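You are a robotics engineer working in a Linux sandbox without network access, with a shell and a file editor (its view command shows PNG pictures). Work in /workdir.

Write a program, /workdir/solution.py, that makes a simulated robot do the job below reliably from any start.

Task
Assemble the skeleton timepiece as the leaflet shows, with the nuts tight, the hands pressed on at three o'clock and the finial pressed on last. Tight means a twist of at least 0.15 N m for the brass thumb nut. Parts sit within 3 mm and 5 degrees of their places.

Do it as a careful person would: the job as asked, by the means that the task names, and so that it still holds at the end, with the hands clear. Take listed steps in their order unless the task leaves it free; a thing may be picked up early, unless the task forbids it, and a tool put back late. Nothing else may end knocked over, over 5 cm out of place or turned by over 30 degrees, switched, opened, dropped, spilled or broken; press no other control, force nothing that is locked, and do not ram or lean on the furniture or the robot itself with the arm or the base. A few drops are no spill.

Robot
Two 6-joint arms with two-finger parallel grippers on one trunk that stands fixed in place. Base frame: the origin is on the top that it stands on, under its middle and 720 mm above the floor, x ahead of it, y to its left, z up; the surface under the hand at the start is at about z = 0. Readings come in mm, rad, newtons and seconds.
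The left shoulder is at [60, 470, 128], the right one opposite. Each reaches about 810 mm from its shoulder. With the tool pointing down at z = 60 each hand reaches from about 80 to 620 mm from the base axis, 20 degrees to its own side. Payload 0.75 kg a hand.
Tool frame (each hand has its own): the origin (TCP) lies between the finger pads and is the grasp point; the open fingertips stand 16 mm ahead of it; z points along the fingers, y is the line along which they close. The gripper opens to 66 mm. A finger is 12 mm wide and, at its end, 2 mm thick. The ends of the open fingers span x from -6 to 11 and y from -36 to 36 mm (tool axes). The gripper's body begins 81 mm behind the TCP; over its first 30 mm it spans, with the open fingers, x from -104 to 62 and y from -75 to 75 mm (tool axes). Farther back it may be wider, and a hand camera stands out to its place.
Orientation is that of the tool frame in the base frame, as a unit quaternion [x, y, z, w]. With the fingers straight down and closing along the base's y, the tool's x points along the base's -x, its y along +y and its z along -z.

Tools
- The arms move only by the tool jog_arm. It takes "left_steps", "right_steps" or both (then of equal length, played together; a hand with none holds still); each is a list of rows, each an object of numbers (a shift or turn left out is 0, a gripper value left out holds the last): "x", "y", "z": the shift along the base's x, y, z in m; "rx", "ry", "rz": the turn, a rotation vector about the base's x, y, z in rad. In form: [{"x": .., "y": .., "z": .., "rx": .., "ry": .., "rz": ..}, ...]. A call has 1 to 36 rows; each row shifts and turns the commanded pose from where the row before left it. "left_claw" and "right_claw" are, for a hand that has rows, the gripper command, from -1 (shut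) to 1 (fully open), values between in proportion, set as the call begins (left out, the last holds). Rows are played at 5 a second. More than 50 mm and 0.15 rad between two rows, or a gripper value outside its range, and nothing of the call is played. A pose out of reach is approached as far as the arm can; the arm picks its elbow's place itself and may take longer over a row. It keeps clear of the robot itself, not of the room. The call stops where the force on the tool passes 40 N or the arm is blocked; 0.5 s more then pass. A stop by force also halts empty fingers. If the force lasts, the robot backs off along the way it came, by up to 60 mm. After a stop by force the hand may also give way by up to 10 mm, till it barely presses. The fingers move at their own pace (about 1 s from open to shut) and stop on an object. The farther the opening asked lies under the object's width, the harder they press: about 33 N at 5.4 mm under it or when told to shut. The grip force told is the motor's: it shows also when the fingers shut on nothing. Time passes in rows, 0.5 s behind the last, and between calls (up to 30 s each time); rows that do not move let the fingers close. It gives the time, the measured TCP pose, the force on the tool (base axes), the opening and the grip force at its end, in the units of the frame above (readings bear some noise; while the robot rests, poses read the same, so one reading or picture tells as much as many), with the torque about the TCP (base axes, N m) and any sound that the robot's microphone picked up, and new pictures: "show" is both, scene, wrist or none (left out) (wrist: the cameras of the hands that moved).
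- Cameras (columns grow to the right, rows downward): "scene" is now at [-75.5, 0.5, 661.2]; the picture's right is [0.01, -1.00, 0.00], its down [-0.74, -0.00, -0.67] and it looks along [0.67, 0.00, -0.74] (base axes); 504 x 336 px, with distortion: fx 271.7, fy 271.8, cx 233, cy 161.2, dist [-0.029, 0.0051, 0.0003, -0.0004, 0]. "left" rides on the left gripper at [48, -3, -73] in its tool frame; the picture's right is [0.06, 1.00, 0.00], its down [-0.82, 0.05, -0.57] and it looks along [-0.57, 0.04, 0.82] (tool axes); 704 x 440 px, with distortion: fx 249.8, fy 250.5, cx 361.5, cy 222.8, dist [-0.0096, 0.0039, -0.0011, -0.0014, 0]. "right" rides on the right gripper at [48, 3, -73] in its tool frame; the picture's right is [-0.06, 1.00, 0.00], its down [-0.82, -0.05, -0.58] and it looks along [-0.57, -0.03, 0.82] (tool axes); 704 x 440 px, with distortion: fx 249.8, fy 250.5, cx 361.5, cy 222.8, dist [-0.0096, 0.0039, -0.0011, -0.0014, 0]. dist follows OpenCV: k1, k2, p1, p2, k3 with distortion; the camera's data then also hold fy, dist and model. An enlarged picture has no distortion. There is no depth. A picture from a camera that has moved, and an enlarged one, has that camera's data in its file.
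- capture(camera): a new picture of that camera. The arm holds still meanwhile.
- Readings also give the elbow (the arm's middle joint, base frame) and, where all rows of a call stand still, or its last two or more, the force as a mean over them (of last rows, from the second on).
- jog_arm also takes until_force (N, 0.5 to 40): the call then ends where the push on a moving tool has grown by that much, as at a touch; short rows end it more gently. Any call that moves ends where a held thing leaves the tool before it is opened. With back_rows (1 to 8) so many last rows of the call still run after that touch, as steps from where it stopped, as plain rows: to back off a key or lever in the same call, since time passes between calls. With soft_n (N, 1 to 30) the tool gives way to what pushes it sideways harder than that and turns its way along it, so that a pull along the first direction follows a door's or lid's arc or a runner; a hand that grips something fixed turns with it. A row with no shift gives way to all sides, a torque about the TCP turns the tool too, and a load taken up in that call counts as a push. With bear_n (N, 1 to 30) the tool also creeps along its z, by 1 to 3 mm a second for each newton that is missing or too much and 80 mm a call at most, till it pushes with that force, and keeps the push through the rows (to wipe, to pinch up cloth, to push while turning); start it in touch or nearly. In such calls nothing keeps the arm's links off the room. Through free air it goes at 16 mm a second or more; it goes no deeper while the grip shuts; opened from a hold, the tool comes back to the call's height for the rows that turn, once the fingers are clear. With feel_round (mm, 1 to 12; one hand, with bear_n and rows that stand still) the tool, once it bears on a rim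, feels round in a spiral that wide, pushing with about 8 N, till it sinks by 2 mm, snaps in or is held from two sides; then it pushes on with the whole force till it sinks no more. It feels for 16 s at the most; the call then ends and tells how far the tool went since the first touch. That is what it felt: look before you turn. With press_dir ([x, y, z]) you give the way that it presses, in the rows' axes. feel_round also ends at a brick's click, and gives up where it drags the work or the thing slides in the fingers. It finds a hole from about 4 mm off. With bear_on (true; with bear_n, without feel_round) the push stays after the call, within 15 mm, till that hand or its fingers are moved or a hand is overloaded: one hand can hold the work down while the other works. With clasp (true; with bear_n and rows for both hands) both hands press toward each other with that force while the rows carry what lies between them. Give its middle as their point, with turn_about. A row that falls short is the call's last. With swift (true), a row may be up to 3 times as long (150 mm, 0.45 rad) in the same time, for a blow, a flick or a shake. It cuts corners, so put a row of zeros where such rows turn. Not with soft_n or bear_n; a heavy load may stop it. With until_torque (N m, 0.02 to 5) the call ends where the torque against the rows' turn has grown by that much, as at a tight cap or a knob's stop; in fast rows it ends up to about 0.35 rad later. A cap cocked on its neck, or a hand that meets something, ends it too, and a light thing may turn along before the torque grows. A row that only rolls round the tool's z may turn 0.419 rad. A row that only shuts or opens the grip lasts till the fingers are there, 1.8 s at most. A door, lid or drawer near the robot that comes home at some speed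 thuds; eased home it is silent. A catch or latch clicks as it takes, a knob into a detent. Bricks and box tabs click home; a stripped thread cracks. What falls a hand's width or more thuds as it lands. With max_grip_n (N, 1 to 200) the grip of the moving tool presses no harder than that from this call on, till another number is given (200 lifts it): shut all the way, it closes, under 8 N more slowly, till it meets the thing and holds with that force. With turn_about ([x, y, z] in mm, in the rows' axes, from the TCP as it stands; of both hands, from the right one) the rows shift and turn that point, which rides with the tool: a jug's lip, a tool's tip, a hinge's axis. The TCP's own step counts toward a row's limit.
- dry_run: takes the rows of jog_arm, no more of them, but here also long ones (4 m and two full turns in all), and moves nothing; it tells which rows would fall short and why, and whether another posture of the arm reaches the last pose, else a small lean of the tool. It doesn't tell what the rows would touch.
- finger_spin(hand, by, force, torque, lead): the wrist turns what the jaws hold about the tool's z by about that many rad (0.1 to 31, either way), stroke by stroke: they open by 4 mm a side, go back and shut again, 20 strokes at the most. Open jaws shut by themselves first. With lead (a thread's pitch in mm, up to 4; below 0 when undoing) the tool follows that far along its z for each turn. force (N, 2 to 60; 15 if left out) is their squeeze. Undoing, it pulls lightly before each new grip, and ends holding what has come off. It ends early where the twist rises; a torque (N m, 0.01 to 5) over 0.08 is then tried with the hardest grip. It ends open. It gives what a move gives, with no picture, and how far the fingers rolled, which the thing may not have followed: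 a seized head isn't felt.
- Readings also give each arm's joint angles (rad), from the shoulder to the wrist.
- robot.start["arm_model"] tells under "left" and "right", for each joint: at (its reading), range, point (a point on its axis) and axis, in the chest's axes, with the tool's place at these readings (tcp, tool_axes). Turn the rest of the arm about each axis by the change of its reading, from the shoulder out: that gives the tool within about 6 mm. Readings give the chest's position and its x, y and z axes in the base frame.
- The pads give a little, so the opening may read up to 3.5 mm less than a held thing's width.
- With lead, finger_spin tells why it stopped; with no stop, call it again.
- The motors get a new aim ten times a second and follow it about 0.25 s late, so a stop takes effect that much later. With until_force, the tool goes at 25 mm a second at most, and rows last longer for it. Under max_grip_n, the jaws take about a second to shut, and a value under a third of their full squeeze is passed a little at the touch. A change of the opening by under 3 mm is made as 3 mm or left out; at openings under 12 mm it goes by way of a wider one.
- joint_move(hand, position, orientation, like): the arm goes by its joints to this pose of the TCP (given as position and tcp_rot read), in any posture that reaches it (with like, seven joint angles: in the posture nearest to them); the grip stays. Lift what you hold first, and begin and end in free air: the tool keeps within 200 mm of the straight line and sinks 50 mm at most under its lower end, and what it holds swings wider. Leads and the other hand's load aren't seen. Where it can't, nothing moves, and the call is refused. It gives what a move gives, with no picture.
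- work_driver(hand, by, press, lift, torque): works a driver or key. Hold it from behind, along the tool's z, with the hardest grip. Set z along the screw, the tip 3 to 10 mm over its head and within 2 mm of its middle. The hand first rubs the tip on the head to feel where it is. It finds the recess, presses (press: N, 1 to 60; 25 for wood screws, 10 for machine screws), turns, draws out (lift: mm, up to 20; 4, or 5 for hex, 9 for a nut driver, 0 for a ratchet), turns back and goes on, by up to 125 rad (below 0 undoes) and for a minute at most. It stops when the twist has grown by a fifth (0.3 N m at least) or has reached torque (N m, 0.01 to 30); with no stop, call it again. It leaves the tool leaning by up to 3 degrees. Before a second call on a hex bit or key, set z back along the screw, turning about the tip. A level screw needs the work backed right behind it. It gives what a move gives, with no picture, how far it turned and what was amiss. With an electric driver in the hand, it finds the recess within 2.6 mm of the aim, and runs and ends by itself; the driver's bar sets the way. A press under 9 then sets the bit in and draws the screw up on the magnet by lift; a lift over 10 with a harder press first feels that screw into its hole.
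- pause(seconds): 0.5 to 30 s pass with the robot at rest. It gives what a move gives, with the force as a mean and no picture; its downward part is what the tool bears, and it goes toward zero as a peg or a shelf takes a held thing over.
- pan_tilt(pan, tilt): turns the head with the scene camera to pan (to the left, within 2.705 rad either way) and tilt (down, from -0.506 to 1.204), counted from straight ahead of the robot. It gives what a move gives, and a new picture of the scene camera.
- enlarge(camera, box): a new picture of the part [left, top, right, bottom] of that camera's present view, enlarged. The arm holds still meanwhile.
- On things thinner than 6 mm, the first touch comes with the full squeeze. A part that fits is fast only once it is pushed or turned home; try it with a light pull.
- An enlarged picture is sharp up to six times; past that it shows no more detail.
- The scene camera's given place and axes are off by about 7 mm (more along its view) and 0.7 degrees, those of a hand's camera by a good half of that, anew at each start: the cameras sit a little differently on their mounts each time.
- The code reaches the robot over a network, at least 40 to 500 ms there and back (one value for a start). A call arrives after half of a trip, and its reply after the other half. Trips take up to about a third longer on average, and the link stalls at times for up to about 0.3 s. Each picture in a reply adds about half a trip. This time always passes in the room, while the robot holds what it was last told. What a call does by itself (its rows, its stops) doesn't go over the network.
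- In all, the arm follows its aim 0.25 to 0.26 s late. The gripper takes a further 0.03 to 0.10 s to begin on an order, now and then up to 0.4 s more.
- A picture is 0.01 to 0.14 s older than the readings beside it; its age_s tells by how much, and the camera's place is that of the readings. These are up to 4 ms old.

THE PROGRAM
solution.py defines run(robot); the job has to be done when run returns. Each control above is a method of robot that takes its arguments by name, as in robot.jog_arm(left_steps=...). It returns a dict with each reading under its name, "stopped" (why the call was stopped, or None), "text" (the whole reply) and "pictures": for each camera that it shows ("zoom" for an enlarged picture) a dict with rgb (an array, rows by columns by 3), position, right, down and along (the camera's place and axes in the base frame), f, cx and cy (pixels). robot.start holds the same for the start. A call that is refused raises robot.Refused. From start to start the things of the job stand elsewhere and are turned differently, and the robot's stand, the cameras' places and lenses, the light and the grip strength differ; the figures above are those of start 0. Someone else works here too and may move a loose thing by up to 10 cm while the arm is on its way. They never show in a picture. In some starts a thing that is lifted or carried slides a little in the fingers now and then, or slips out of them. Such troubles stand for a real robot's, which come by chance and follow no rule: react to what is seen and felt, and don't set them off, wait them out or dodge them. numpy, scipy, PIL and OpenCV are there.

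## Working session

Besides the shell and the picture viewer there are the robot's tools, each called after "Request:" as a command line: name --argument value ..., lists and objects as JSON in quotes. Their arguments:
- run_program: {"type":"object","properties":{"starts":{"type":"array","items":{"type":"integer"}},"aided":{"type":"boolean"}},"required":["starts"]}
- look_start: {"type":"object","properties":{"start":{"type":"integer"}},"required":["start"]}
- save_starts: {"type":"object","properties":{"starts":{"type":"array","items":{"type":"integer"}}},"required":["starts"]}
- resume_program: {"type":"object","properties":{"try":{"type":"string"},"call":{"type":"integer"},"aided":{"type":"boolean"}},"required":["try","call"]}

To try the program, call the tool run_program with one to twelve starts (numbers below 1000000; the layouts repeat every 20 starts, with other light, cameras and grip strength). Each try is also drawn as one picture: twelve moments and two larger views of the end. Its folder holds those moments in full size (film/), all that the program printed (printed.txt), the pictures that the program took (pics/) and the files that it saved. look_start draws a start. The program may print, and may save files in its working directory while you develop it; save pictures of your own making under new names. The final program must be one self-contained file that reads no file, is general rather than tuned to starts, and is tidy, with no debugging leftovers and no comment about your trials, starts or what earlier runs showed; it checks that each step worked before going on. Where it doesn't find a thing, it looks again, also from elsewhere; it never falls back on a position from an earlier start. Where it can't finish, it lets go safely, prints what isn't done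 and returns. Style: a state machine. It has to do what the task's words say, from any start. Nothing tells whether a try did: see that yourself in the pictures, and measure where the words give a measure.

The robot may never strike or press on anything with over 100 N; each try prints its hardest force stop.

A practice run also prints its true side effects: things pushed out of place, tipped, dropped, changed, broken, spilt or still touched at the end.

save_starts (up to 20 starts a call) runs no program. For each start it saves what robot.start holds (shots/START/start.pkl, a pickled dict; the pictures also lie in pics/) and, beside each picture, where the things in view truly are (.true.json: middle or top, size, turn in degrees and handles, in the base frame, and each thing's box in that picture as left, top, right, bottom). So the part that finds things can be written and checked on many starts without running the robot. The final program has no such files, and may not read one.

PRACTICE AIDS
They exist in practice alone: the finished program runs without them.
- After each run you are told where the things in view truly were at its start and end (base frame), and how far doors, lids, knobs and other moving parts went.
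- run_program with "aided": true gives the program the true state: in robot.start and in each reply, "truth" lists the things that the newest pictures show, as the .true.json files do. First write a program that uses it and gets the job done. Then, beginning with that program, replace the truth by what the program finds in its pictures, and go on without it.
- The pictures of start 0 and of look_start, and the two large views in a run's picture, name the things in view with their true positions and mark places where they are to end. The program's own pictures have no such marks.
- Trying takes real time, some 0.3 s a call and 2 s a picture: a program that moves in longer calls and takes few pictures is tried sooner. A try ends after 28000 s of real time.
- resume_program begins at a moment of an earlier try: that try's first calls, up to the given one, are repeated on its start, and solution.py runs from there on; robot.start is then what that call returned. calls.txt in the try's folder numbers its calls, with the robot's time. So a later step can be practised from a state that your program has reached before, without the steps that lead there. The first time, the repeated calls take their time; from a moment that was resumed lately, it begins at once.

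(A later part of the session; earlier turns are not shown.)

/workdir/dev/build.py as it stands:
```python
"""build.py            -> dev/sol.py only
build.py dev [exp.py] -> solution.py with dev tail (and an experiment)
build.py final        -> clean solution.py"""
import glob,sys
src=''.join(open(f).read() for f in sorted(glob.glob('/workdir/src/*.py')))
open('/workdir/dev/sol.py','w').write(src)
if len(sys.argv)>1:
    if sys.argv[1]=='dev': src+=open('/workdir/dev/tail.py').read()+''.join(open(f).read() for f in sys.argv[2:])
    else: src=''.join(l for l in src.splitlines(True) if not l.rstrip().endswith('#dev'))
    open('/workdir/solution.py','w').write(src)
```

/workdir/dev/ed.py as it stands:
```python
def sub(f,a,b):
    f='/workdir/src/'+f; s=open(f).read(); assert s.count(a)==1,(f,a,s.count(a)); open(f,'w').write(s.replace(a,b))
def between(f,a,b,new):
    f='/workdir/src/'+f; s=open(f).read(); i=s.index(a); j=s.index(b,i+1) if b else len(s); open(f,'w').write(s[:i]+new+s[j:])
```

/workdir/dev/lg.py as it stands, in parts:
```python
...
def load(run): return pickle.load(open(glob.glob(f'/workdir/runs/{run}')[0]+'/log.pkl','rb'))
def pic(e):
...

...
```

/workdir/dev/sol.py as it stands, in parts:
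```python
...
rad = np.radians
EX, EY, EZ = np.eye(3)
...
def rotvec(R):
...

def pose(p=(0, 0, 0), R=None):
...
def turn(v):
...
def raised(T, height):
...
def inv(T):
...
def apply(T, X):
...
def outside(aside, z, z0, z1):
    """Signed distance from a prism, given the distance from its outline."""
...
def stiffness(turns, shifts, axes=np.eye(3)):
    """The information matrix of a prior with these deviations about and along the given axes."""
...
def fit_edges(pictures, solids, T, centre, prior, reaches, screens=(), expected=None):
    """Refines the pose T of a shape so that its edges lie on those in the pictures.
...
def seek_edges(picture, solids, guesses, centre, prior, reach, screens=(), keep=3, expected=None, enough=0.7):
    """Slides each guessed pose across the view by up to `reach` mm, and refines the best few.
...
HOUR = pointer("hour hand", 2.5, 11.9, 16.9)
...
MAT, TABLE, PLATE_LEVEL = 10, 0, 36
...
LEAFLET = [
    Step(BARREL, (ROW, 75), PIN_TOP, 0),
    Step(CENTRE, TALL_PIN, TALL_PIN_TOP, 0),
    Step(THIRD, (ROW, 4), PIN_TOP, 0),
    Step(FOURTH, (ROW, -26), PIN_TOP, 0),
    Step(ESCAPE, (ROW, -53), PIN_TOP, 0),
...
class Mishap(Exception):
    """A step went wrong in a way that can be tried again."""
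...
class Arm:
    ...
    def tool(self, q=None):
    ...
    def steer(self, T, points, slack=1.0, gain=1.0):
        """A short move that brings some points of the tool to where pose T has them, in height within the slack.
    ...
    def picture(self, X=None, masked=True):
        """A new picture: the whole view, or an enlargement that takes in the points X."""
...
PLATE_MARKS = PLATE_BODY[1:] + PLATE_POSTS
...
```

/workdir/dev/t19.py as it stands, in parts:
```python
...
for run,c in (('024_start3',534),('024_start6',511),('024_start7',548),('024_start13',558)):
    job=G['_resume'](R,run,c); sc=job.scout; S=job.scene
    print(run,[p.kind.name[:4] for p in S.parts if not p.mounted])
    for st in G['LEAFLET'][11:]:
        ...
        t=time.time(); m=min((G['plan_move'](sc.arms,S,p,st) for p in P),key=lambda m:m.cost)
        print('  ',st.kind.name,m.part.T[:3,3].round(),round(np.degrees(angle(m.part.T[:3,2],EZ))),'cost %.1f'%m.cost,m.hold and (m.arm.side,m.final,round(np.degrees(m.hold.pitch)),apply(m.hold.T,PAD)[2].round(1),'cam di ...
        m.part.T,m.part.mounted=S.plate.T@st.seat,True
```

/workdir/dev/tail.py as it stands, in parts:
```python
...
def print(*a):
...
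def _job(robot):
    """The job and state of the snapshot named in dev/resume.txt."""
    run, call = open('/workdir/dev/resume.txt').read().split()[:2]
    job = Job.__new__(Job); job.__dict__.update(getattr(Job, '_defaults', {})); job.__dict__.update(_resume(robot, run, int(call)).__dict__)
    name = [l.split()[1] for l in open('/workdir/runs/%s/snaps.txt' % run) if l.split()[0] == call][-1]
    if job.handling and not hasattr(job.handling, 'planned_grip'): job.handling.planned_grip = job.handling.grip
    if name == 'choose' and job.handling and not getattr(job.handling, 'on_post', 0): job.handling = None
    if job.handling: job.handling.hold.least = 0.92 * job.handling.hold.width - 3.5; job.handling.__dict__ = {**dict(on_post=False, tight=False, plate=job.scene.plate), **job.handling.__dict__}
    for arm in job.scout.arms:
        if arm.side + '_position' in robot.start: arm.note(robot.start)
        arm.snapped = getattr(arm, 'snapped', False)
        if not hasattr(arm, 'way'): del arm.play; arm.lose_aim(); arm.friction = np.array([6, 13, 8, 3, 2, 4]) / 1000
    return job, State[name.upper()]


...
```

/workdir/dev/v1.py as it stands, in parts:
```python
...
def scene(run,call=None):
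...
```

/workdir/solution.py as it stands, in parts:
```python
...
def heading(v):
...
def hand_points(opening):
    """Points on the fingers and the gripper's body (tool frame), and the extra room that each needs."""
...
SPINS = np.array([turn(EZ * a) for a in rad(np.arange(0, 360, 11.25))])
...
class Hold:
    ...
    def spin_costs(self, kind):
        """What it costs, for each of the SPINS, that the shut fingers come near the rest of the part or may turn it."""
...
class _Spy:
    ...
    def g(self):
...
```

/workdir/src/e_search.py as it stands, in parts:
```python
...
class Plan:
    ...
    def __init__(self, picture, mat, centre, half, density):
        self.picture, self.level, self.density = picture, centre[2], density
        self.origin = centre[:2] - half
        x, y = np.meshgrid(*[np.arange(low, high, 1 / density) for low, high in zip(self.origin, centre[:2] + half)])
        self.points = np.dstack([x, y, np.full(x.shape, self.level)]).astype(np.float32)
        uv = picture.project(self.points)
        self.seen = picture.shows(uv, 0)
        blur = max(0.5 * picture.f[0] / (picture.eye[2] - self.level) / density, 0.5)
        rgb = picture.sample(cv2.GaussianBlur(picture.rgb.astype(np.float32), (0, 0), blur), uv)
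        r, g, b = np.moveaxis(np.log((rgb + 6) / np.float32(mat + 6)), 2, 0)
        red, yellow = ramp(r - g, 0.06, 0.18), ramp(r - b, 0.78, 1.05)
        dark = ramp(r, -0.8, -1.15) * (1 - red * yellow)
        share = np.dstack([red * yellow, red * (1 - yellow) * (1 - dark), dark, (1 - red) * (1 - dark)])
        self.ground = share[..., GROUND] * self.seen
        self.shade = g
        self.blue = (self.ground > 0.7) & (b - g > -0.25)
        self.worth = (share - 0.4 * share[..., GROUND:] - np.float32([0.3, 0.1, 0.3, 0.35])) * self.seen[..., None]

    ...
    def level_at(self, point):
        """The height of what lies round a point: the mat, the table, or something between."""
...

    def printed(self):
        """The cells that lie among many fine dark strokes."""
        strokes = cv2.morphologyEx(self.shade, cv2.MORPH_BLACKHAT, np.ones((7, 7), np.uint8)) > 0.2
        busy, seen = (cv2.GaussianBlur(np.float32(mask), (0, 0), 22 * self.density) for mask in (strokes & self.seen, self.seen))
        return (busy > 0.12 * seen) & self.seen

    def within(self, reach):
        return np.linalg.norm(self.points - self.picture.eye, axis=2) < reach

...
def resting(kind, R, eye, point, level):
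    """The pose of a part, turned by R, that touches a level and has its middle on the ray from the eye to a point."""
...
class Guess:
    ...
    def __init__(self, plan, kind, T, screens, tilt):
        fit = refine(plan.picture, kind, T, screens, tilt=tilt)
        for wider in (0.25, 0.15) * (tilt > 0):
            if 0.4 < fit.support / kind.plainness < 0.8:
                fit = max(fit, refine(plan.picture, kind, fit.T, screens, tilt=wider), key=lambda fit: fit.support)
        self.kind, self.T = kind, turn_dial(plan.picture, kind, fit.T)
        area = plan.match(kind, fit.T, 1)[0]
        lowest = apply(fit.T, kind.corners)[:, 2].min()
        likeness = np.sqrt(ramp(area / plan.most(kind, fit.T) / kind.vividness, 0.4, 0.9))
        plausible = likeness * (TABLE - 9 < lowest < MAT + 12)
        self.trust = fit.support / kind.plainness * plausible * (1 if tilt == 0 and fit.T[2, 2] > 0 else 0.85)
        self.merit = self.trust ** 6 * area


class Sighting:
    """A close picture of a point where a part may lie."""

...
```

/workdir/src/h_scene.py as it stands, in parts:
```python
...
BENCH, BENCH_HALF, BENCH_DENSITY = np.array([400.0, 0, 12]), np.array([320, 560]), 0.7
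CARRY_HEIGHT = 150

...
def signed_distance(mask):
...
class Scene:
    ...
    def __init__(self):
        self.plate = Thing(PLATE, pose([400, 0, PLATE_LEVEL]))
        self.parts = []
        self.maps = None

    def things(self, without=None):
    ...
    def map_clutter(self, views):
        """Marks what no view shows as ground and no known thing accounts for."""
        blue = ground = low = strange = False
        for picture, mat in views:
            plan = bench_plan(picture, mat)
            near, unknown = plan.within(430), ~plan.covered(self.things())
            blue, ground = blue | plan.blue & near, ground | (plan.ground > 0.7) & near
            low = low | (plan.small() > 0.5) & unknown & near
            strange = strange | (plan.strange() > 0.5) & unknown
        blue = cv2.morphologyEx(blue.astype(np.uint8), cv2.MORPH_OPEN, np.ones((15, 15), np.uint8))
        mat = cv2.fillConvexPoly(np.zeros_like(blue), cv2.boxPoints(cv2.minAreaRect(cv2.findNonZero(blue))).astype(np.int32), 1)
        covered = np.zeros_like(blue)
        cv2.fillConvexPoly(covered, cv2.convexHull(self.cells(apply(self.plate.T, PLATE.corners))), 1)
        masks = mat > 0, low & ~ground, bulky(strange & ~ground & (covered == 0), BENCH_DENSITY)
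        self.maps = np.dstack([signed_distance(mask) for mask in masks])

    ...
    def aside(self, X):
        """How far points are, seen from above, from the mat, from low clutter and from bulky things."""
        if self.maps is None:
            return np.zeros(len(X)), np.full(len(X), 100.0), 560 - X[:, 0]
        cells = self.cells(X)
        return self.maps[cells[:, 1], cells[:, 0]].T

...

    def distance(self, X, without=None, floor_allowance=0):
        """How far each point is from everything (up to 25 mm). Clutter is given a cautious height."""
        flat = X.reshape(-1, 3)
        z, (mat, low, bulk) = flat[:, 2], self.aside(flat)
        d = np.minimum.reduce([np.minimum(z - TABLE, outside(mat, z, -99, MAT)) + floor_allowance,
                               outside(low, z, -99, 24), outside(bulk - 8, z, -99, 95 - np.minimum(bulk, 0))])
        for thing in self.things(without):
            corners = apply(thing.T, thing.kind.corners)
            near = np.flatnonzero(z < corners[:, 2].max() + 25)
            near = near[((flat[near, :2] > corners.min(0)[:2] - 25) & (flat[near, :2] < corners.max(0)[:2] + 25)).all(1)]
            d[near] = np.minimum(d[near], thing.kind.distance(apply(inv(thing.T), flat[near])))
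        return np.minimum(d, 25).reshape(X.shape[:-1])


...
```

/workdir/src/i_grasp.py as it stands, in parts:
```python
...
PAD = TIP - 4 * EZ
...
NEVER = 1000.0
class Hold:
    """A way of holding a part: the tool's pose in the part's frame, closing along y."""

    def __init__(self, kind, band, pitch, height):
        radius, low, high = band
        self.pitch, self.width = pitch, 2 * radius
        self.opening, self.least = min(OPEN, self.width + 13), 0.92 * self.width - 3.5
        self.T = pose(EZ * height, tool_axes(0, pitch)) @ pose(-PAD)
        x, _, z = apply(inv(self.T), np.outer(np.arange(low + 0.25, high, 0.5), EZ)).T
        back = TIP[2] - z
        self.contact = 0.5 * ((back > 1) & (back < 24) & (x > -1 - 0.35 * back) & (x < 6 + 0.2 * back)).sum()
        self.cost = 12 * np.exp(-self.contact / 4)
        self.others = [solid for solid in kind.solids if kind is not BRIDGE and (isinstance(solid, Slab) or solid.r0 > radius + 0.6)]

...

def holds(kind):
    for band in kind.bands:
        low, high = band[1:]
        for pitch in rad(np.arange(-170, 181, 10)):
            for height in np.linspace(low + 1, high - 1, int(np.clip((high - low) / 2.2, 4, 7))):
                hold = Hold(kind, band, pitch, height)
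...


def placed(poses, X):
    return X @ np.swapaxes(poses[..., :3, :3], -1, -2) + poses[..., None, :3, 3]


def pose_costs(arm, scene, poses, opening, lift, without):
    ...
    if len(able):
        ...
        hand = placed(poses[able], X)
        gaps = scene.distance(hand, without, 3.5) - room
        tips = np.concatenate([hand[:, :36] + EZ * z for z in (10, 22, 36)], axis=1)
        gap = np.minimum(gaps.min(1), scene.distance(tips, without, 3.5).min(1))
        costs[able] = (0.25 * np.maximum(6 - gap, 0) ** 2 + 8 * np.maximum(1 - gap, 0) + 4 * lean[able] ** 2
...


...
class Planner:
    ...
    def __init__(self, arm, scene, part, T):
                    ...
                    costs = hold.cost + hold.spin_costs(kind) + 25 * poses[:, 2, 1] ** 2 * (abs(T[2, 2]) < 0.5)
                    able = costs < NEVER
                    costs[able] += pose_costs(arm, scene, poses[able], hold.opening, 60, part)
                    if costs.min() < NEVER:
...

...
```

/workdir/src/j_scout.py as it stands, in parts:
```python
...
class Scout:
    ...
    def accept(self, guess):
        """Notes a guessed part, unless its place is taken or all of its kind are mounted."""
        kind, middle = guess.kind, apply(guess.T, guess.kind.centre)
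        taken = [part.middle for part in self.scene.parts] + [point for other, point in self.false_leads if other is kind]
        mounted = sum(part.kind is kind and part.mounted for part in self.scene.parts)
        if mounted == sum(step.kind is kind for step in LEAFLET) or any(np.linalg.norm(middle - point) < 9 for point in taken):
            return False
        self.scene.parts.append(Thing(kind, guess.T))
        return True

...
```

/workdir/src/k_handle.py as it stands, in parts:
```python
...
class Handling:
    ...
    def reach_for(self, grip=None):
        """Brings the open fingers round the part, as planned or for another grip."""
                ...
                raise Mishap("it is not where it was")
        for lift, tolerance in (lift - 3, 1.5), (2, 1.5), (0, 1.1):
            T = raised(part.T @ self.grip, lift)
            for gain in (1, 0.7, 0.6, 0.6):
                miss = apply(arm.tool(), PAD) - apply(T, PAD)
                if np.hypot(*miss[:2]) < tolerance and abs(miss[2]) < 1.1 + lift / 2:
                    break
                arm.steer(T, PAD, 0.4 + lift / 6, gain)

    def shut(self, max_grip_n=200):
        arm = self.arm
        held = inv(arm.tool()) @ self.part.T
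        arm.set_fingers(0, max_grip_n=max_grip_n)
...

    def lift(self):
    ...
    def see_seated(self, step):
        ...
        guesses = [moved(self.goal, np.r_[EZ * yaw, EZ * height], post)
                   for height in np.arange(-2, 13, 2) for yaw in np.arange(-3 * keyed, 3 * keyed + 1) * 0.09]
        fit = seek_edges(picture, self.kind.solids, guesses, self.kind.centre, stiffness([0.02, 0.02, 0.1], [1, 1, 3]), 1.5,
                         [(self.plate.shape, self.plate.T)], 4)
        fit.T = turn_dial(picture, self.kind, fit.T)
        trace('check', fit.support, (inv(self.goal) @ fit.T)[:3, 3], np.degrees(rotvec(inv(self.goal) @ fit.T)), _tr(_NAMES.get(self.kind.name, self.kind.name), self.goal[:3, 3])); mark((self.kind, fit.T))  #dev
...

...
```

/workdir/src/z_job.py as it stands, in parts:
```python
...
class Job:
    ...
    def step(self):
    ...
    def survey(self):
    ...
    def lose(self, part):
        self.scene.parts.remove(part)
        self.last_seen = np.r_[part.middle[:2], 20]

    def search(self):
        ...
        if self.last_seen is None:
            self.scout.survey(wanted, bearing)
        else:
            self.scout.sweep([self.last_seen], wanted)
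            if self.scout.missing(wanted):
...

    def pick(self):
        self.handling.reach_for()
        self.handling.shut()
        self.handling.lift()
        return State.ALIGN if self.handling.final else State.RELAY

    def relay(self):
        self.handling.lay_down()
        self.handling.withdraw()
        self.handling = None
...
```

View /workdir/view/m.png

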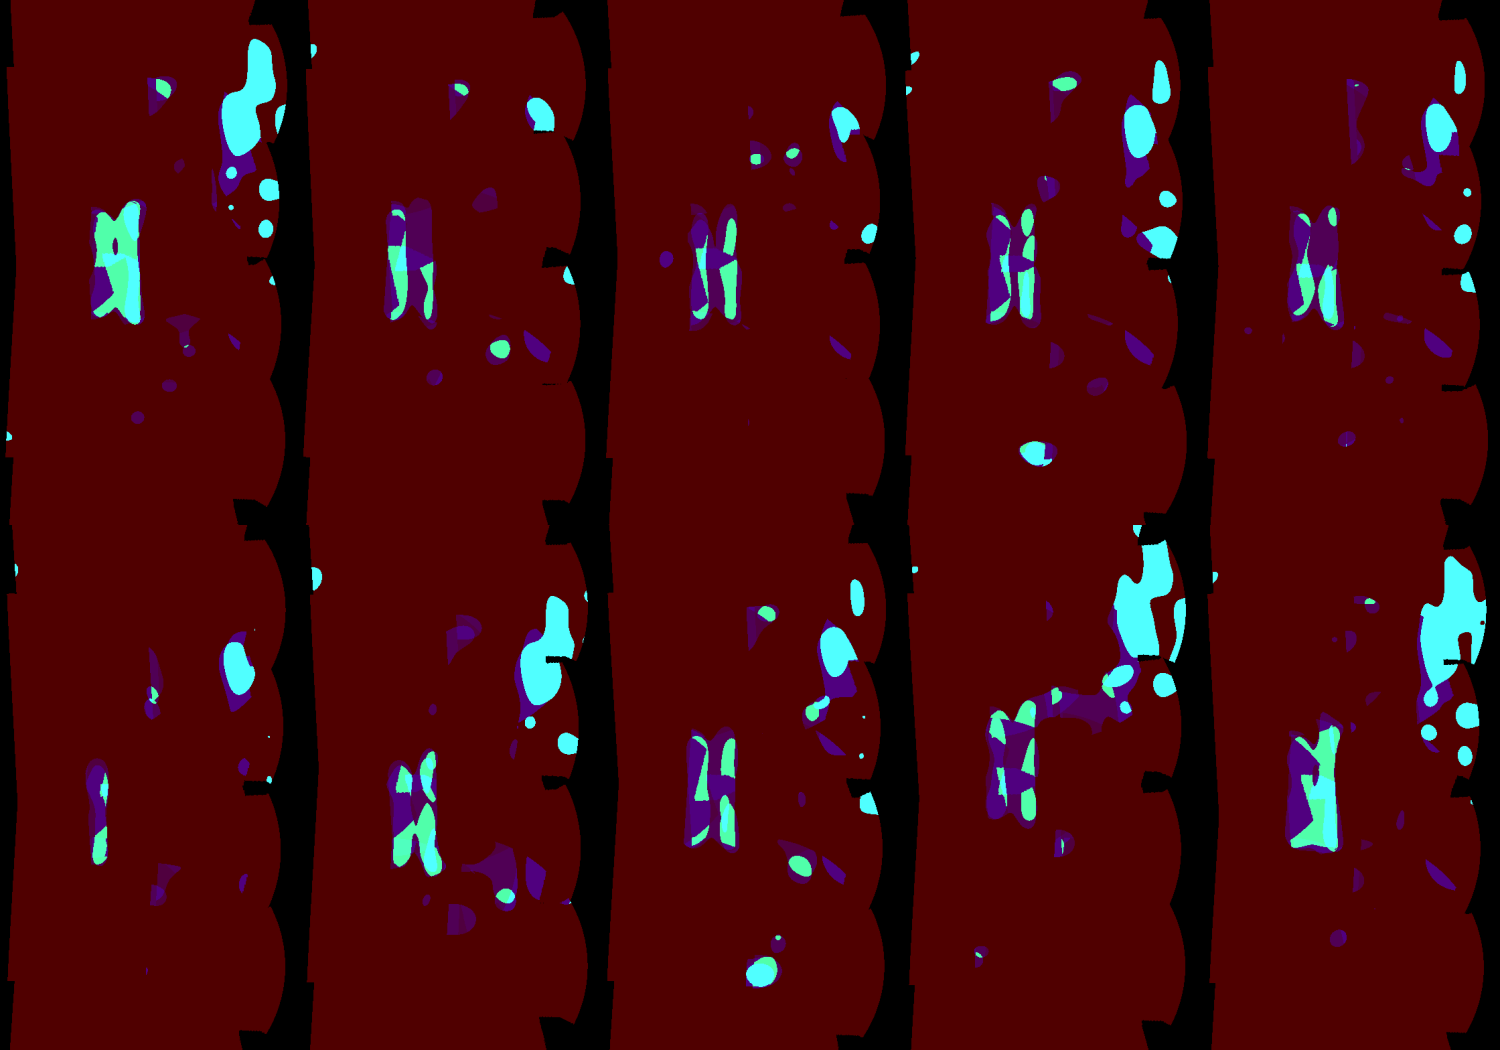

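```bash
cd /workdir/dev && python - <<'E'
from ed import *
sub('e_search.py',"""        self.shade = g
""","")
between('e_search.py',"    def printed(self):","    def within(self","")
# scene
sub('h_scene.py',"return np.zeros(len(X)), np.full(len(X), 100.0), 560 - X[:, 0]","return X[:, 0] - 525, np.full(len(X), 100.0), 540 - X[:, 0]")
sub('h_scene.py',"self.maps = np.dstack([signed_distance(mask) for mask in masks])","self.maps = np.dstack([signed_distance(mask) for mask in masks]) - [MAT_BEVEL, 0, 0]")
sub('h_scene.py',"CARRY_HEIGHT = 150","CARRY_HEIGHT, MAT_BEVEL = 150, 2.5")
between('h_scene.py',"    def distance(self, X, without","        for thing in self.things(without):",'''    def distance(self, X, without=None):
        """How far each point is from everything (up to 25 mm).

        Clutter is given a cautious height. Height over the mat or table counts for more, as it is known well.
        """
        flat = X.reshape(-1, 3)
        z, (mat, low, bulk) = flat[:, 2], self.aside(flat)
        d = np.minimum.reduce([2.4 * (z - TABLE), outside(mat, 2.4 * (z - MAT), -999, 0), outside(low, z, -99, 24),
                               outside(bulk - 8, z, -99, np.maximum(92, 1.45 * mat))])
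''')
sub('i_grasp.py',"scene.distance(hand, without, 3.5)","scene.distance(hand, without)")
sub('i_grasp.py',"scene.distance(tips, without, 3.5)","scene.distance(tips, without)")
sub('i_grasp.py',"def __init__(self, kind, band, pitch, height):","def __init__(self, kind, band, pitch, height, aside=0):")
sub('i_grasp.py',"@ pose(-PAD)\n","@ pose(-PAD - aside * EX)\n")
sub('i_grasp.py',"self.cost = 12 * np.exp(-self.contact / 4)","self.cost = 12 * np.exp(-self.contact / 4) + 1.5 * abs(aside)")
between('i_grasp.py',"def holds(kind):","def placed(",'''@lru_cache(None)
def holds(kind):
    """The ways of holding a kind of part. The smallest parts may also be held near the fingers' edge."""
    found = []
    for band in kind.bands:
        radius, low, high = band
        heights = np.linspace(low + 1, high - 1, int(np.clip((high - low) / 2.2, 4, 7)))
        asides = (0, -2.2, 2.2) if kind.height < 15 and radius < 7 else (0,)
        found += [Hold(kind, band, *way) for way in product(rad(np.arange(-170, 181, 10)), heights, asides)]
    return [hold for hold in found if hold.contact >= 3]


''')
# memory of failed grips
sub('h_scene.py',"        self.parts = []\n        self.maps = None","        self.parts, self.failed_grips = [], []\n        self.maps = None")
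sub('i_grasp.py',"""                    able = costs < NEVER
""","""                    for failed in scene.failed_grips:
                        costs += 30 * np.exp(-((poses - failed)[:, :3] ** 2).sum(1) @ [1.5, 1.5, 1.5, 1 / 600])
                    able = costs < NEVER
""")
between('k_handle.py',"        for lift, tolerance in (lift - 3","    def shut(",'''        for lift, tolerance in (lift - 3, 1.5), (2, 1.5), (0, 1.1):
            T = raised(part.T @ self.grip, lift)
            for gain in (1, 0.7, 0.6, 0.6):
                miss = apply(arm.tool(), PAD) - apply(T, PAD)
                if np.hypot(*miss[:2]) < tolerance and abs(miss[2]) < 1.1 + lift / 2:
                    break
                if gain < 0.7 and lift < 3 and miss[2] > 4.5 - lift:
                    raise Mishap("the fingers were stopped on their way down")
                arm.steer(T, PAD, 0.4 + lift / 6, gain)

''')
sub('z_job.py',"""    def pick(self):
        self.handling.reach_for()
        self.handling.shut()
        self.handling.lift()
        return""","""    def pick(self):
        handling = self.handling
        handling.approach()
        self.scene.failed_grips.append(handling.part.T @ handling.grip)
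        handling.descend()
        handling.shut()
        handling.lift()
        self.scene.failed_grips.pop()
        return""")
E
sed -n '/def reach_for/,/def shut/p' ../src/k_handle.py
```

```text
    def reach_for(self, grip=None):
        """Brings the open fingers round the part, as planned or for another grip."""
        arm, part = self.arm, self.part
        self.grip = self.planned_grip if grip is None else grip
        self.scout.travel(arm, self.aloft(part.T @ self.grip), self.hold.opening)
        tip = apply(part.T @ self.grip, TIP)[2]
        for lift, reach in (max(80 - tip, 40), 14), (apply(part.T, self.kind.corners)[:, 2].max() + 8 - tip, 4):
            arm.glide(raised(part.T @ self.grip, lift))
            if not self.find_part(reach):
                raise Mishap("it is not where it was")
        for lift, tolerance in (lift - 3, 1.5), (2, 1.5), (0, 1.1):
            T = raised(part.T @ self.grip, lift)
            for gain in (1, 0.7, 0.6, 0.6):
                miss = apply(arm.tool(), PAD) - apply(T, PAD)
                if np.hypot(*miss[:2]) < tolerance and abs(miss[2]) < 1.1 + lift / 2:
                    break
                if gain < 0.7 and lift < 3 and miss[2] > 4.5 - lift:
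                    raise Mishap("the fingers were stopped on their way down")
                arm.steer(T, PAD, 0.4 + lift / 6, gain)

    def shut(self, max_grip_n=200):
```

```bash
cd /workdir/dev && python - <<'E'
from ed import *
sub('z_job.py',"""        handling.approach()
        self.scene.failed_grips.append(handling.part.T @ handling.grip)
        handling.descend()
""","""        self.scene.failed_grips.append(handling.part.T @ handling.grip)
        handling.reach_for()
""")
sub('k_handle.py',"miss[2] > 4.5 - lift:","miss[2] > 4:")
sub('e_search.py',"""        self.merit = self.trust ** 6 * area
""","""        self.merit = self.trust ** 6 * area
        if kind.radius < 20 or abs(fit.T[2, 2]) > 0.998:
            level = MAT if lowest + plan.level_at(fit.pivot) > MAT + TABLE else TABLE
            self.T = resting(kind, self.T[:3, :3], plan.picture.eye, fit.pivot, level)
""")
sub('j_scout.py',"""        taken = [part.middle for part in self.scene.parts] + [point for other, point in self.false_leads if other is kind]
        mounted = sum(part.kind is kind and part.mounted for part in self.scene.parts)
        if mounted == sum(step.kind is kind for step in LEAFLET) or any(np.linalg.norm(middle - point) < 9 for point in taken):
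            return False
""","""        taken = any(np.linalg.norm(middle - part.middle) < 9 for part in self.scene.parts)
        failures = sum(part.kind is kind and np.linalg.norm(middle - part.middle) < 9 for part in self.false_leads)
        mounted = sum(part.kind is kind and part.mounted for part in self.scene.parts)
        if taken or failures > 1 or mounted == sum(step.kind is kind for step in LEAFLET):
            return False
""")
sub('j_scout.py',"unless its place is taken or all of its kind are mounted.","unless its place is taken, it has twice proved false there, or all of its kind are mounted.")
sub('z_job.py',"""        self.scene.parts.remove(part)
""","""        self.scene.parts.remove(part)
        self.scout.false_leads.append(part)
""")
sub('z_job.py',"""            self.scout.survey(wanted, bearing)
        else:""","""            self.scout.survey(wanted, bearing)
            self.scout.false_leads.clear()
        else:""")
sub('k_handle.py',"""        fit = seek_edges(picture, self.kind.solids, guesses, self.kind.centre, stiffness([0.02, 0.02, 0.1], [1, 1, 3]), 1.5,
                         [(self.plate.shape, self.plate.T)], 4)
""","""        prior, screens = stiffness([0.02, 0.02, 0.1], [1, 1, 3]), [(self.plate.shape, self.plate.T)]
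        fit = seek_edges(picture, self.kind.solids, guesses, self.kind.centre, prior, 1.5, screens, 4)
        if keyed:
            guesses = [fit.T @ turn(EZ * yaw) for yaw in np.arange(-3, 4) * 0.035]
            fit = max((fit_edges([picture], self.kind.solids, T, self.kind.centre, prior, (3, 2, 2), screens) for T in guesses),
                      key=lambda fit: fit.support)
""")
sub('k_handle.py',"for height in np.arange(-2, 13, 2) for yaw","for height in np.arange(-2, 15, 2) for yaw")
s=open('tail.py').read()
s=s.replace("    for arm in job.scout.arms:\n        if arm.side","    if not hasattr(job.scene, 'failed_grips'): job.scene.failed_grips = []; job.scene.maps = job.scene.maps - [2.5, 0, 0]\n    for arm in job.scout.arms:\n        if arm.side")
open('tail.py','w').write(s)
s=open('t19.py').read()
s=s.replace("S=job.scene\n","S=job.scene; S.failed_grips=[]; S.maps=S.maps-[2.5,0,0]\n    for p in S.parts:\n        if not p.mounted and p.T[2,2]>.998 and p.kind.name!='bridge bar': p.T[2,3]=10*(p.T[2,3]>4.5)\n").replace("apply(m.hold.T,PAD)[2].round(1)","apply(m.hold.T,PAD).round(1)")
open('t19.py','w').write(s)
E
python build.py dev; python t19.py; cat > t25.py <<'E'
from lg import *
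L={e['call']:e for e in load('034_start3')}
for c in (607,610,616,621):
    p=pic(L[c]); P=[m[1] for m in L[c]['marks'] if m[0]=='plate'][0]; T=[m[1] for m in L[c]['marks'] if m[0]=='hour hand'][0]
    prior=stiffness([0.02,0.02,0.1],[1,1,3]); goal=P@LEAFLET[15].seat
    for y in np.arange(-3,4)*.035:
        f=fit_edges([p],HOUR.solids,T@turn(EZ*y),HOUR.centre,prior,(3,2,2),[(PLATE_MARKS,P)]); print('%.2f %.1f'%(f.support,np.degrees(rotvec(inv(goal)@f.T)[2])),end=' | ')
    print()
E
python t25.py
```

```text
024_start3 ['bras', 'bras', 'bras', 'hour', 'fini', 'minu', 'cloc']
   brass thumb nut [ 331. -189.   10.] 0 cost 6.4 ('right', True, 40, array([0. , 0. , 9.7]), 'cam dir', -90) 3.9s
   brass thumb nut [ 330. -258.   10.] 0 cost 1.5 ('right', True, 0, array([0. , 0. , 7.3]), 'cam dir', -135) 2.1s
   brass thumb nut [ 320. -329.   10.] 0 cost 2.0 ('right', True, 10, array([0. , 0. , 7.3]), 'cam dir', -146) 1.1s
   clock face [ 413. -377.   13.] 12 cost 2.7 ('right', True, 20, array([0. , 0. , 7.3]), 'cam dir', -113) 1.3s
   hour hand [ 369. -213.   10.] 0 cost 4.9 ('right', False, 0, array([0., 0., 9.]), 'cam dir', 22) 18.2s
   minute hand [ 510. -396.    0.] 0 cost 118.8 ('right', False, -40, array([-1.7,  0. , 10.4]), 'cam dir', 158) 8.3s
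   finial [ 489. -321.   10.] 0 cost 6.0 ('right', True, 20, array([0., 0., 8.]), 'cam dir', -158) 6.5s
024_start6 ['bras', 'bras', 'bras', 'fini', 'minu', 'cloc']
   brass thumb nut [ 316. -144.   10.] 0 cost 5.9 ('left', True, -30, array([0. , 0. , 7.3]), 'cam dir', -45) 4.3s
   brass thumb nut [ 322. -261.   10.] 0 cost 1.6 ('right', True, 0, array([0. , 0. , 7.3]), 'cam dir', -146) 2.1s
   brass thumb nut [ 312. -331.   10.] 0 cost 1.7 ('right', True, 10, array([0. , 0. , 7.3]), 'cam dir', -158) 1.0s
   clock face [ 409. -375.   12.] 11 cost 3.3 ('right', True, 20, array([0. , 0. , 7.3]), 'cam dir', -113) 1.2s
  missing hour hand
   minute hand [ 513. -400.    0.] 0 cost 96.2 ('right', False, 30, array([ 1.9,  0. , 10.1]), 'cam dir', -112) 22.7s
   finial [ 475. -323.   10.] 0 cost 5.6 ('right', True, 20, array([0., 0., 8.]), 'cam dir', -158) 2.2s
024_start7 ['bras', 'bras', 'bras', 'hour', 'fini', 'cloc', 'minu']
   brass thumb nut [ 235. -145.   10.] 0 cost 3.4 ('left', True, 20, array([0. , 0. , 7.3]), 'cam dir', 101) 2.6s
   brass thumb nut [ 320. -330.   10.] 0 cost 1.5 ('right', True, 0, array([0. , 0. , 7.3]), 'cam dir', -146) 1.9s
   brass thumb nut [ 329. -259.   10.] 0 cost 1.9 ('right', True, 10, array([0. , 0. , 7.3]), 'cam dir', -135) 1.1s
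   clock face [ 393. -239.   10.] 7 cost 3.8 ('right', True, 20, array([0. , 0. , 9.7]), 'cam dir', -113) 1.0s
   hour hand [ 504. -180.   10.] 0 cost 6.5 ('right', False, -20, array([0., 0., 9.]), 'cam dir', -68) 9.9s
   minute hand [ 428. -224.    0.] 0 cost 190.0 ('right', False, 0, array([0., 0., 9.]), 'cam dir', 113) 13.2s
   finial [ 514. -332.   10.] 0 cost 5.8 ('right', True, 20, array([0., 0., 8.]), 'cam dir', -169) 2.0s
024_start13 ['bras', 'bras', 'bras', 'hour', 'fini', 'minu', 'cloc']
   brass thumb nut [ 243. -173.   10.] 0 cost 4.5 ('left', True, 30, array([0. , 0. , 9.7]), 'cam dir', 101) 2.5s
   brass thumb nut [ 328. -258.   10.] 0 cost 1.6 ('right', True, 0, array([0. , 0. , 7.3]), 'cam dir', -146) 1.5s
   brass thumb nut [ 319. -328.   10.] 0 cost 1.8 ('right', True, 10, array([0. , 0. , 7.3]), 'cam dir', -158) 0.7s
   clock face [ 421. -395.    6.] 21 cost 10.1 ('right', True, -20, array([ 0.,  0., 12.]), 'cam dir', 22) 0.9s
   hour hand [ 423. -169.   10.] 0 cost 16.1 ('right', True, 30, array([0., 0., 9.]), 'cam dir', -11) 7.2s
   minute hand [ 479. -274.   10.] 0 cost 8.5 ('right', True, -30, array([0., 0., 9.]), 'cam dir', 22) 1.9s
   finial [ 449. -320.   10.] 0 cost 5.8 ('right', True, 20, array([0., 0., 8.]), 'cam dir', -158) 2.2s
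0.37 -5.9 | 0.39 -3.5 | 0.71 -0.2 | 0.71 -0.2 | 0.71 0.2 | 0.52 4.5 | 0.53 4.8 | 
0.42 -3.4 | 0.45 -3.2 | 0.75 0.3 | 0.75 0.3 | 0.75 0.4 | 0.56 4.5 | 0.50 5.6 | 
0.35 -4.6 | 0.41 -2.9 | 0.80 0.7 | 0.81 0.8 | 0.79 0.8 | 0.47 4.6 | 0.45 6.3 | 
0.55 -11.9 | 0.54 -9.7 | 0.55 -7.2 | 0.58 -5.1 | 0.61 -2.1 | 0.59 -1.6 | 0.84 0.9 | 
```

```bash
cd /workdir/dev && sed -i 's/np.arange(-3, 4) \* 0.035/np.arange(-4, 5) * 0.035/' ../src/k_handle.py && python build.py dev && cat > t26.py <<'E'
from lg import *
src=open('/workdir/solution.py').read(); G={}; exec(src,G); G['trace']=print
class R: start={}; Refused=Exception
ims=[]
for run,c in (('024_start3',534),('024_start6',511)):
    job=G['_resume'](R,run,c); sc=job.scout; S=job.scene; S.failed_grips=[]; S.maps=S.maps-[2.5,0,0]
    p=[p for p in S.parts if p.kind.name=='minute hand'][0]; p.T[2,3]=0
    print(p.T[:3,3],np.degrees(heading(p.T[:3,0])))
    for dy in (-8,-4,0,4,8): print(S.aside(p.T[:3,3]+np.array([[dx,dy,0] for dx in (-15,-8,0,8,15,25)])).round(1).tolist())
    pl=G['Planner'](sc.arms[1],S,p,p.T)
    for hold,flip,costs in pl.picks[:4]:
        k=costs.argmin(); T=p.T@SPINS[k]@hold.T; X,room=hand_points(hold.opening); g=S.distance(apply(T,X),p)-room; i=g.argmin()
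        print(round(np.degrees(hold.pitch)),apply(hold.T,PAD),'cost',costs[k],hold.cost,hold.spin_costs(p.kind)[k],'y axis',T[:3,1],'gap',g[i],X[i],apply(T,X[i]),S.aside(apply(T,X[i:i+1])).ravel())
E
python t26.py
```

```text
[ 510.33 -396.41    0.  ] -126.28255005317945
[[14.6, 14.6, 14.6, 14.6, 14.6, 15.5], [90.2, 86.2, 84.8, 83.1, 81.7, 79.7], [45.7, 38.6, 31.4, 22.9, 15.7, 5.7]]
[[10.4, 10.4, 10.4, 10.4, 10.4, 11.2], [93.6, 90.5, 89.0, 87.4, 86.0, 84.0], [45.7, 38.6, 31.4, 22.9, 15.7, 5.7]]
[[6.1, 6.1, 6.1, 6.1, 6.1, 6.9], [97.0, 94.7, 93.3, 91.6, 90.2, 88.3], [45.7, 38.6, 31.4, 22.9, 15.7, 5.7]]
[[3.2, 3.2, 3.2, 3.2, 3.2, 4.6], [99.3, 97.6, 96.2, 94.5, 93.1, 91.1], [45.7, 38.6, 31.4, 22.9, 15.7, 5.7]]
[[-1.1, -1.1, -1.1, -1.1, -1.1, 2.1], [103.3, 101.9, 100.5, 98.8, 97.4, 95.4], [45.7, 38.5, 31.4, 22.8, 15.7, 5.7]]
-40 [-1.69  0.   10.41] cost 116.80425100221642 7.714553294057309 0.0 y axis [ 0.52 -0.86 -0.  ] gap -6.965714149475097 [ -3.45 -15.68  13.  ] [ 500.3  -384.16    5.83] [ -6.79 106.73  40.56]
40 [-1.69  0.    7.59] cost 123.25749935957315 6.738057562322281 0.1878294728612933 y axis [-0.52  0.86  0.  ] gap -7.458072959696107 [ 2.28 15.68 13.  ] [ 501.46 -383.46    6.97] [ -8.21 107.88  38.85]
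-40 [1.69 0.   7.59] cost 125.82709808396355 6.738057562322281 0.4963216604608972 y axis [ 0.52 -0.86 -0.  ] gap -7.615515081653129 [ 62.  75. -81.] [ 535.61 -468.82  117.05] [79.77 15.41  4.29]
50 [ 1.41  0.   10.69] cost 127.49123550822745 8.302344236142101 7.408922437453182 y axis [0.74 0.68 0.  ] gap -7.147223685564541 [ 62.   -56.25 -81.  ] [ 395.87 -354.68   24.89] [-36.79   2.86 144.29]
[ 513.01 -400.26    0.  ] -101.8555104032621
[[18.9, 18.9, 18.9, 18.9, 19.8, 23.2], [107.0, 107.6, 106.2, 104.5, 103.1, 101.1], [45.7, 38.6, 31.4, 22.9, 15.7, 5.7]]
[[14.6, 14.6, 14.6, 14.6, 15.5, 19.8], [104.5, 110.2, 110.5, 108.8, 107.4, 105.4], [45.7, 38.6, 31.4, 22.9, 15.7, 5.7]]
[[10.4, 10.4, 10.4, 10.4, 11.2, 16.6], [101.9, 107.6, 114.1, 113.1, 111.7, 109.7], [45.7, 38.6, 31.4, 22.9, 15.7, 5.7]]
[[6.1, 6.1, 6.1, 6.1, 6.9, 14.1], [99.3, 106.1, 113.3, 117.4, 116.0, 114.0], [45.7, 38.6, 31.4, 22.9, 15.7, 5.7]]
[[3.2, 3.2, 3.2, 3.2, 4.6, 12.9], [98.4, 105.6, 112.7, 120.2, 118.8, 116.8], [45.7, 38.6, 31.4, 22.9, 15.7, 5.7]]
-30 [-1.91  0.   10.1 ] cost 94.43953388934277 7.195829608300198 0.3183745081623669 y axis [-0.56 -0.83  0.  ] gap -5.537142925262451 [ -3.45 -15.68  13.  ] [ 519.59 -385.76    6.26] [ -5.36 118.46  24.29]
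30 [ 1.91  0.   10.1 ] cost 94.91523074835395 7.714553294057309 0.3183745081623669 y axis [ 0.56  0.83 -0.  ] gap -5.537142925262451 [ 8.   15.68 13.  ] [ 519.91 -385.98    6.48] [ -5.36 118.46  24.29]
40 [ 1.69  0.   10.41] cost 96.68746625385256 8.302344236142101 0.5914265784019176 y axis [ 0.56  0.83 -0.  ] gap -5.537142925262451 [ 8.   15.68 13.  ] [ 520.3  -386.25    6.11] [ -5.36 118.46  24.29]
30 [0. 0. 9.] cost 110.98305391152319 3.895829608300197 0.023963254820954544 y axis [ 0.56  0.83 -0.  ] gap -6.965714149475097 [ 8.   15.68 13.  ] [ 518.34 -384.91    5.38] [ -6.79 116.75  25.71]
```

```bash
cd /workdir/dev && python - <<'E'
from ed import *
sub('h_scene.py',"return X[:, 0] - 525, np.full(len(X), 100.0), 540 - X[:, 0]","return np.zeros(len(X)), np.full(len(X), 100.0), self.mat_back + 10 - X[:, 0]")
sub('h_scene.py',"np.maximum(92, 1.45 * mat))])","np.maximum(92, 1.45 * (flat[:, 0] - self.mat_back)))])")
sub('h_scene.py',"        self.maps = None","        self.maps, self.mat_back = None, 525")
sub('h_scene.py',"- [MAT_BEVEL, 0, 0]\n","- [MAT_BEVEL, 0, 0]\n        self.mat_back = plan.points[mat > 0][:, 0].max()\n")
sub('h_scene.py',"Clutter is given a cautious height. Height over the mat or table counts for more, as it is known well.","Clutter is given a cautious height, which rises behind the mat as the leaflet does.\n        Height over the mat or table counts for more, as it is known well.")
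for f in ('t19.py','t26.py'):
    s=open(f).read().replace("S.failed_grips=[];","S.failed_grips=[]; S.mat_back=529;").replace("10*(p.T[2,3]>4.5)","10*(abs(p.T[1,3])<390)"); open(f,'w').write(s)
s=open('tail.py').read().replace("job.scene.failed_grips = [];","job.scene.failed_grips = []; job.scene.mat_back = 529;"); open('tail.py','w').write(s)
E
python build.py dev; python t26.py | grep cost;  python t19.py | grep -E "hand|finial"
```

```text
-40 [1.69 0.   7.59] cost 102.09999353467167 6.738057562322281 7.0 y axis [ 0.68 -0.74 -0.  ] gap -5.580935947301185 [  7.4 -12.7  16. ] [ 505.18 -383.92    7.67] [ -6.79 105.6   34.85]
40 [-1.69  0.    7.59] cost 102.14442775214604 6.738057562322281 7.0 y axis [-0.68  0.74  0.  ] gap -5.580935947301181 [-2.4 12.7 16. ] [ 505.18 -383.92    7.67] [ -6.79 105.6   34.85]
-40 [-1.69  0.   10.41] cost 113.87005434462873 7.714553294057309 7.0 y axis [ 0.68 -0.74 -0.  ] gap -6.352538539297027 [  2.5 -12.7  16. ] [ 504.9  -384.17    7.35] [ -6.79 105.88  36.28]
40 [ 1.69  0.   10.41] cost 114.49334316010298 8.302344236142101 7.0 y axis [-0.68  0.74  0.  ] gap -6.352538539297027 [ 2.5 12.7 16. ] [ 504.9  -384.17    7.35] [ -6.79 105.88  36.28]
50 [0. 0. 9.] cost 75.89108977092006 3.0340751496569576 7.0 y axis [-0.7   0.71  0.  ] gap -3.8042791916255663 [-30.22 -75.   -81.  ] [ 529.61 -488.97   93.84] [100.05  24.55  12.86]
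50 [-1.41  0.    7.31] cost 79.38091084790832 6.334075149656957 9.727754498845618 y axis [-0.7   0.71  0.  ] gap -3.606259012471693 [-2.4 12.7 16. ] [ 507.55 -387.82    8.5 ] [ -3.93 105.88  37.14]
40 [0. 0. 9.] cost 79.58705647453462 3.438057562322281 7.056455772044094 y axis [-0.7   0.71  0.  ] gap -4.142856597900391 [-11.78 -75.   -81.  ] [ 530.58 -488.02   89.42] [100.05  24.55  12.86]
50 [ 1.41  0.   10.69] cost 82.76216106988063 8.302344236142101 7.0 y axis [-0.7   0.71  0.  ] gap -3.9285714626312256 [ 2.5 14.3 16. ] [ 506.21 -386.91    8.11] [ -3.93 104.46  38.57]
   hour hand [ 369. -213.   10.] 0 cost 4.9 ('right', False, 0, array([0., 0., 9.]), 'cam dir', 22) 17.4s
   minute hand [ 510. -396.    0.] 0 cost 106.0 ('right', False, -40, array([1.7, 0. , 7.6]), 'cam dir', 169) 13.4s
   finial [ 489. -321.   10.] 0 cost 6.0 ('right', True, 20, array([0., 0., 8.]), 'cam dir', -158) 3.2s
  missing hour hand
   minute hand [ 513. -400.    0.] 0 cost 79.3 ('right', False, 50, array([0., 0., 9.]), 'cam dir', -34) 11.0s
   finial [ 475. -323.   10.] 0 cost 5.6 ('right', True, 20, array([0., 0., 8.]), 'cam dir', -158) 3.4s
   hour hand [ 504. -180.   10.] 0 cost 6.5 ('right', False, -20, array([0., 0., 9.]), 'cam dir', -68) 8.1s
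   minute hand [ 428. -224.   10.] 0 cost 8.0 ('right', True, -30, array([0., 0., 9.]), 'cam dir', 22) 2.7s
   finial [ 514. -332.   10.] 0 cost 5.8 ('right', True, 20, array([0., 0., 8.]), 'cam dir', -169) 3.0s
   hour hand [ 423. -169.   10.] 0 cost 16.1 ('right', True, 30, array([0., 0., 9.]), 'cam dir', -11) 10.2s
   minute hand [ 479. -274.   10.] 0 cost 8.5 ('right', True, -30, array([0., 0., 9.]), 'cam dir', 22) 2.7s
   finial [ 449. -320.   10.] 0 cost 5.8 ('right', True, 20, array([0., 0., 8.]), 'cam dir', -158) 3.2s
```

```bash
cd /workdir/dev && cat >> t26.py <<'E'
    for hold in G['holds'](p.kind):
        if abs(hold.pitch)<.01 and abs(apply(hold.T,PAD)[2]-9)<.1:
            P=p.T@SPINS@hold.T
            for k in np.flatnonzero(np.abs(P[:,0,1])>.985):
                T=P[k]; X,room=hand_points(hold.opening); g=S.distance(apply(T,X),p)-room; i=g.argmin()
                print('   V',apply(hold.T,PAD),'x axis',T[:3,0],hold.spin_costs(p.kind)[k],G['pose_costs'](sc.arms[1],S,T[None],hold.opening,60,p),'gap %.1f'%g[i],X[i],apply(T,X[i]),S.aside(apply(T,X[i:i+1])).ravel())
E
python t26.py | grep "   V" | head -12
```

```text
   V [0. 0. 9.] x axis [0.04 1.   0.  ] 7.0 [472.42] gap -26.0 [ 28.8   42.82 -46.  ] [ 554.27 -372.05   67.01] [ 20.36 113.96 -14.29]
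   V [0. 0. 9.] x axis [-0.15  0.99  0.  ] 12.0 [539.42] gap -28.7 [-24.1   42.82 -46.  ] [ 556.68 -416.24   67.  ] [ 35.78  70.24 -17.14]
   V [0. 0. 9.] x axis [-0.04 -1.   -0.  ] 7.0 [472.32] gap -26.0 [-24.1  -42.82 -46.  ] [ 554.28 -371.75   67.01] [ 20.36 113.96 -14.29]
   V [0. 0. 9.] x axis [ 0.15 -0.99 -0.  ] 12.0 [539.37] gap -28.7 [ 28.8  -42.82 -46.  ] [ 556.64 -415.94   67.  ] [ 35.78  70.24 -17.14]
   V [-2.2  0.   9. ] x axis [0.04 1.   0.  ] 7.0 [472.42] gap -26.0 [ 28.8   42.82 -46.  ] [ 554.36 -369.85   67.01] [ 20.36 115.39 -14.29]
   V [-2.2  0.   9. ] x axis [-0.15  0.99  0.  ] 12.0 [507.19] gap -27.4 [-24.1   42.82 -46.  ] [ 556.35 -414.06   67.  ] [ 33.78  71.38 -15.71]
   V [-2.2  0.   9. ] x axis [-0.04 -1.   -0.  ] 7.0 [472.32] gap -26.0 [-24.1  -42.82 -46.  ] [ 554.18 -373.95   67.01] [ 20.36 111.1  -14.29]
   V [-2.2  0.   9. ] x axis [ 0.15 -0.99 -0.  ] 12.0 [539.39] gap -28.7 [ 28.8  -42.82 -46.  ] [ 556.97 -418.12   67.  ] [ 38.05  67.38 -17.14]
   V [2.2 0.  9. ] x axis [0.04 1.   0.  ] 7.0 [472.42] gap -26.0 [ 28.8   42.82 -46.  ] [ 554.17 -374.25   67.01] [ 20.36 111.1  -14.29]
   V [2.2 0.  9. ] x axis [-0.15  0.99  0.  ] 12.0 [539.43] gap -28.7 [-24.1   42.82 -46.  ] [ 557.02 -418.41   67.  ] [ 38.05  67.38 -17.14]
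   V [2.2 0.  9. ] x axis [-0.04 -1.   -0.  ] 7.0 [472.32] gap -26.0 [-24.1  -42.82 -46.  ] [ 554.38 -369.55   67.01] [ 20.36 115.39 -14.29]
   V [2.2 0.  9. ] x axis [ 0.15 -0.99 -0.  ] 12.0 [507.15] gap -27.4 [ 28.8  -42.82 -46.  ] [ 556.31 -413.77   67.  ] [ 33.78  71.38 -15.71]
```

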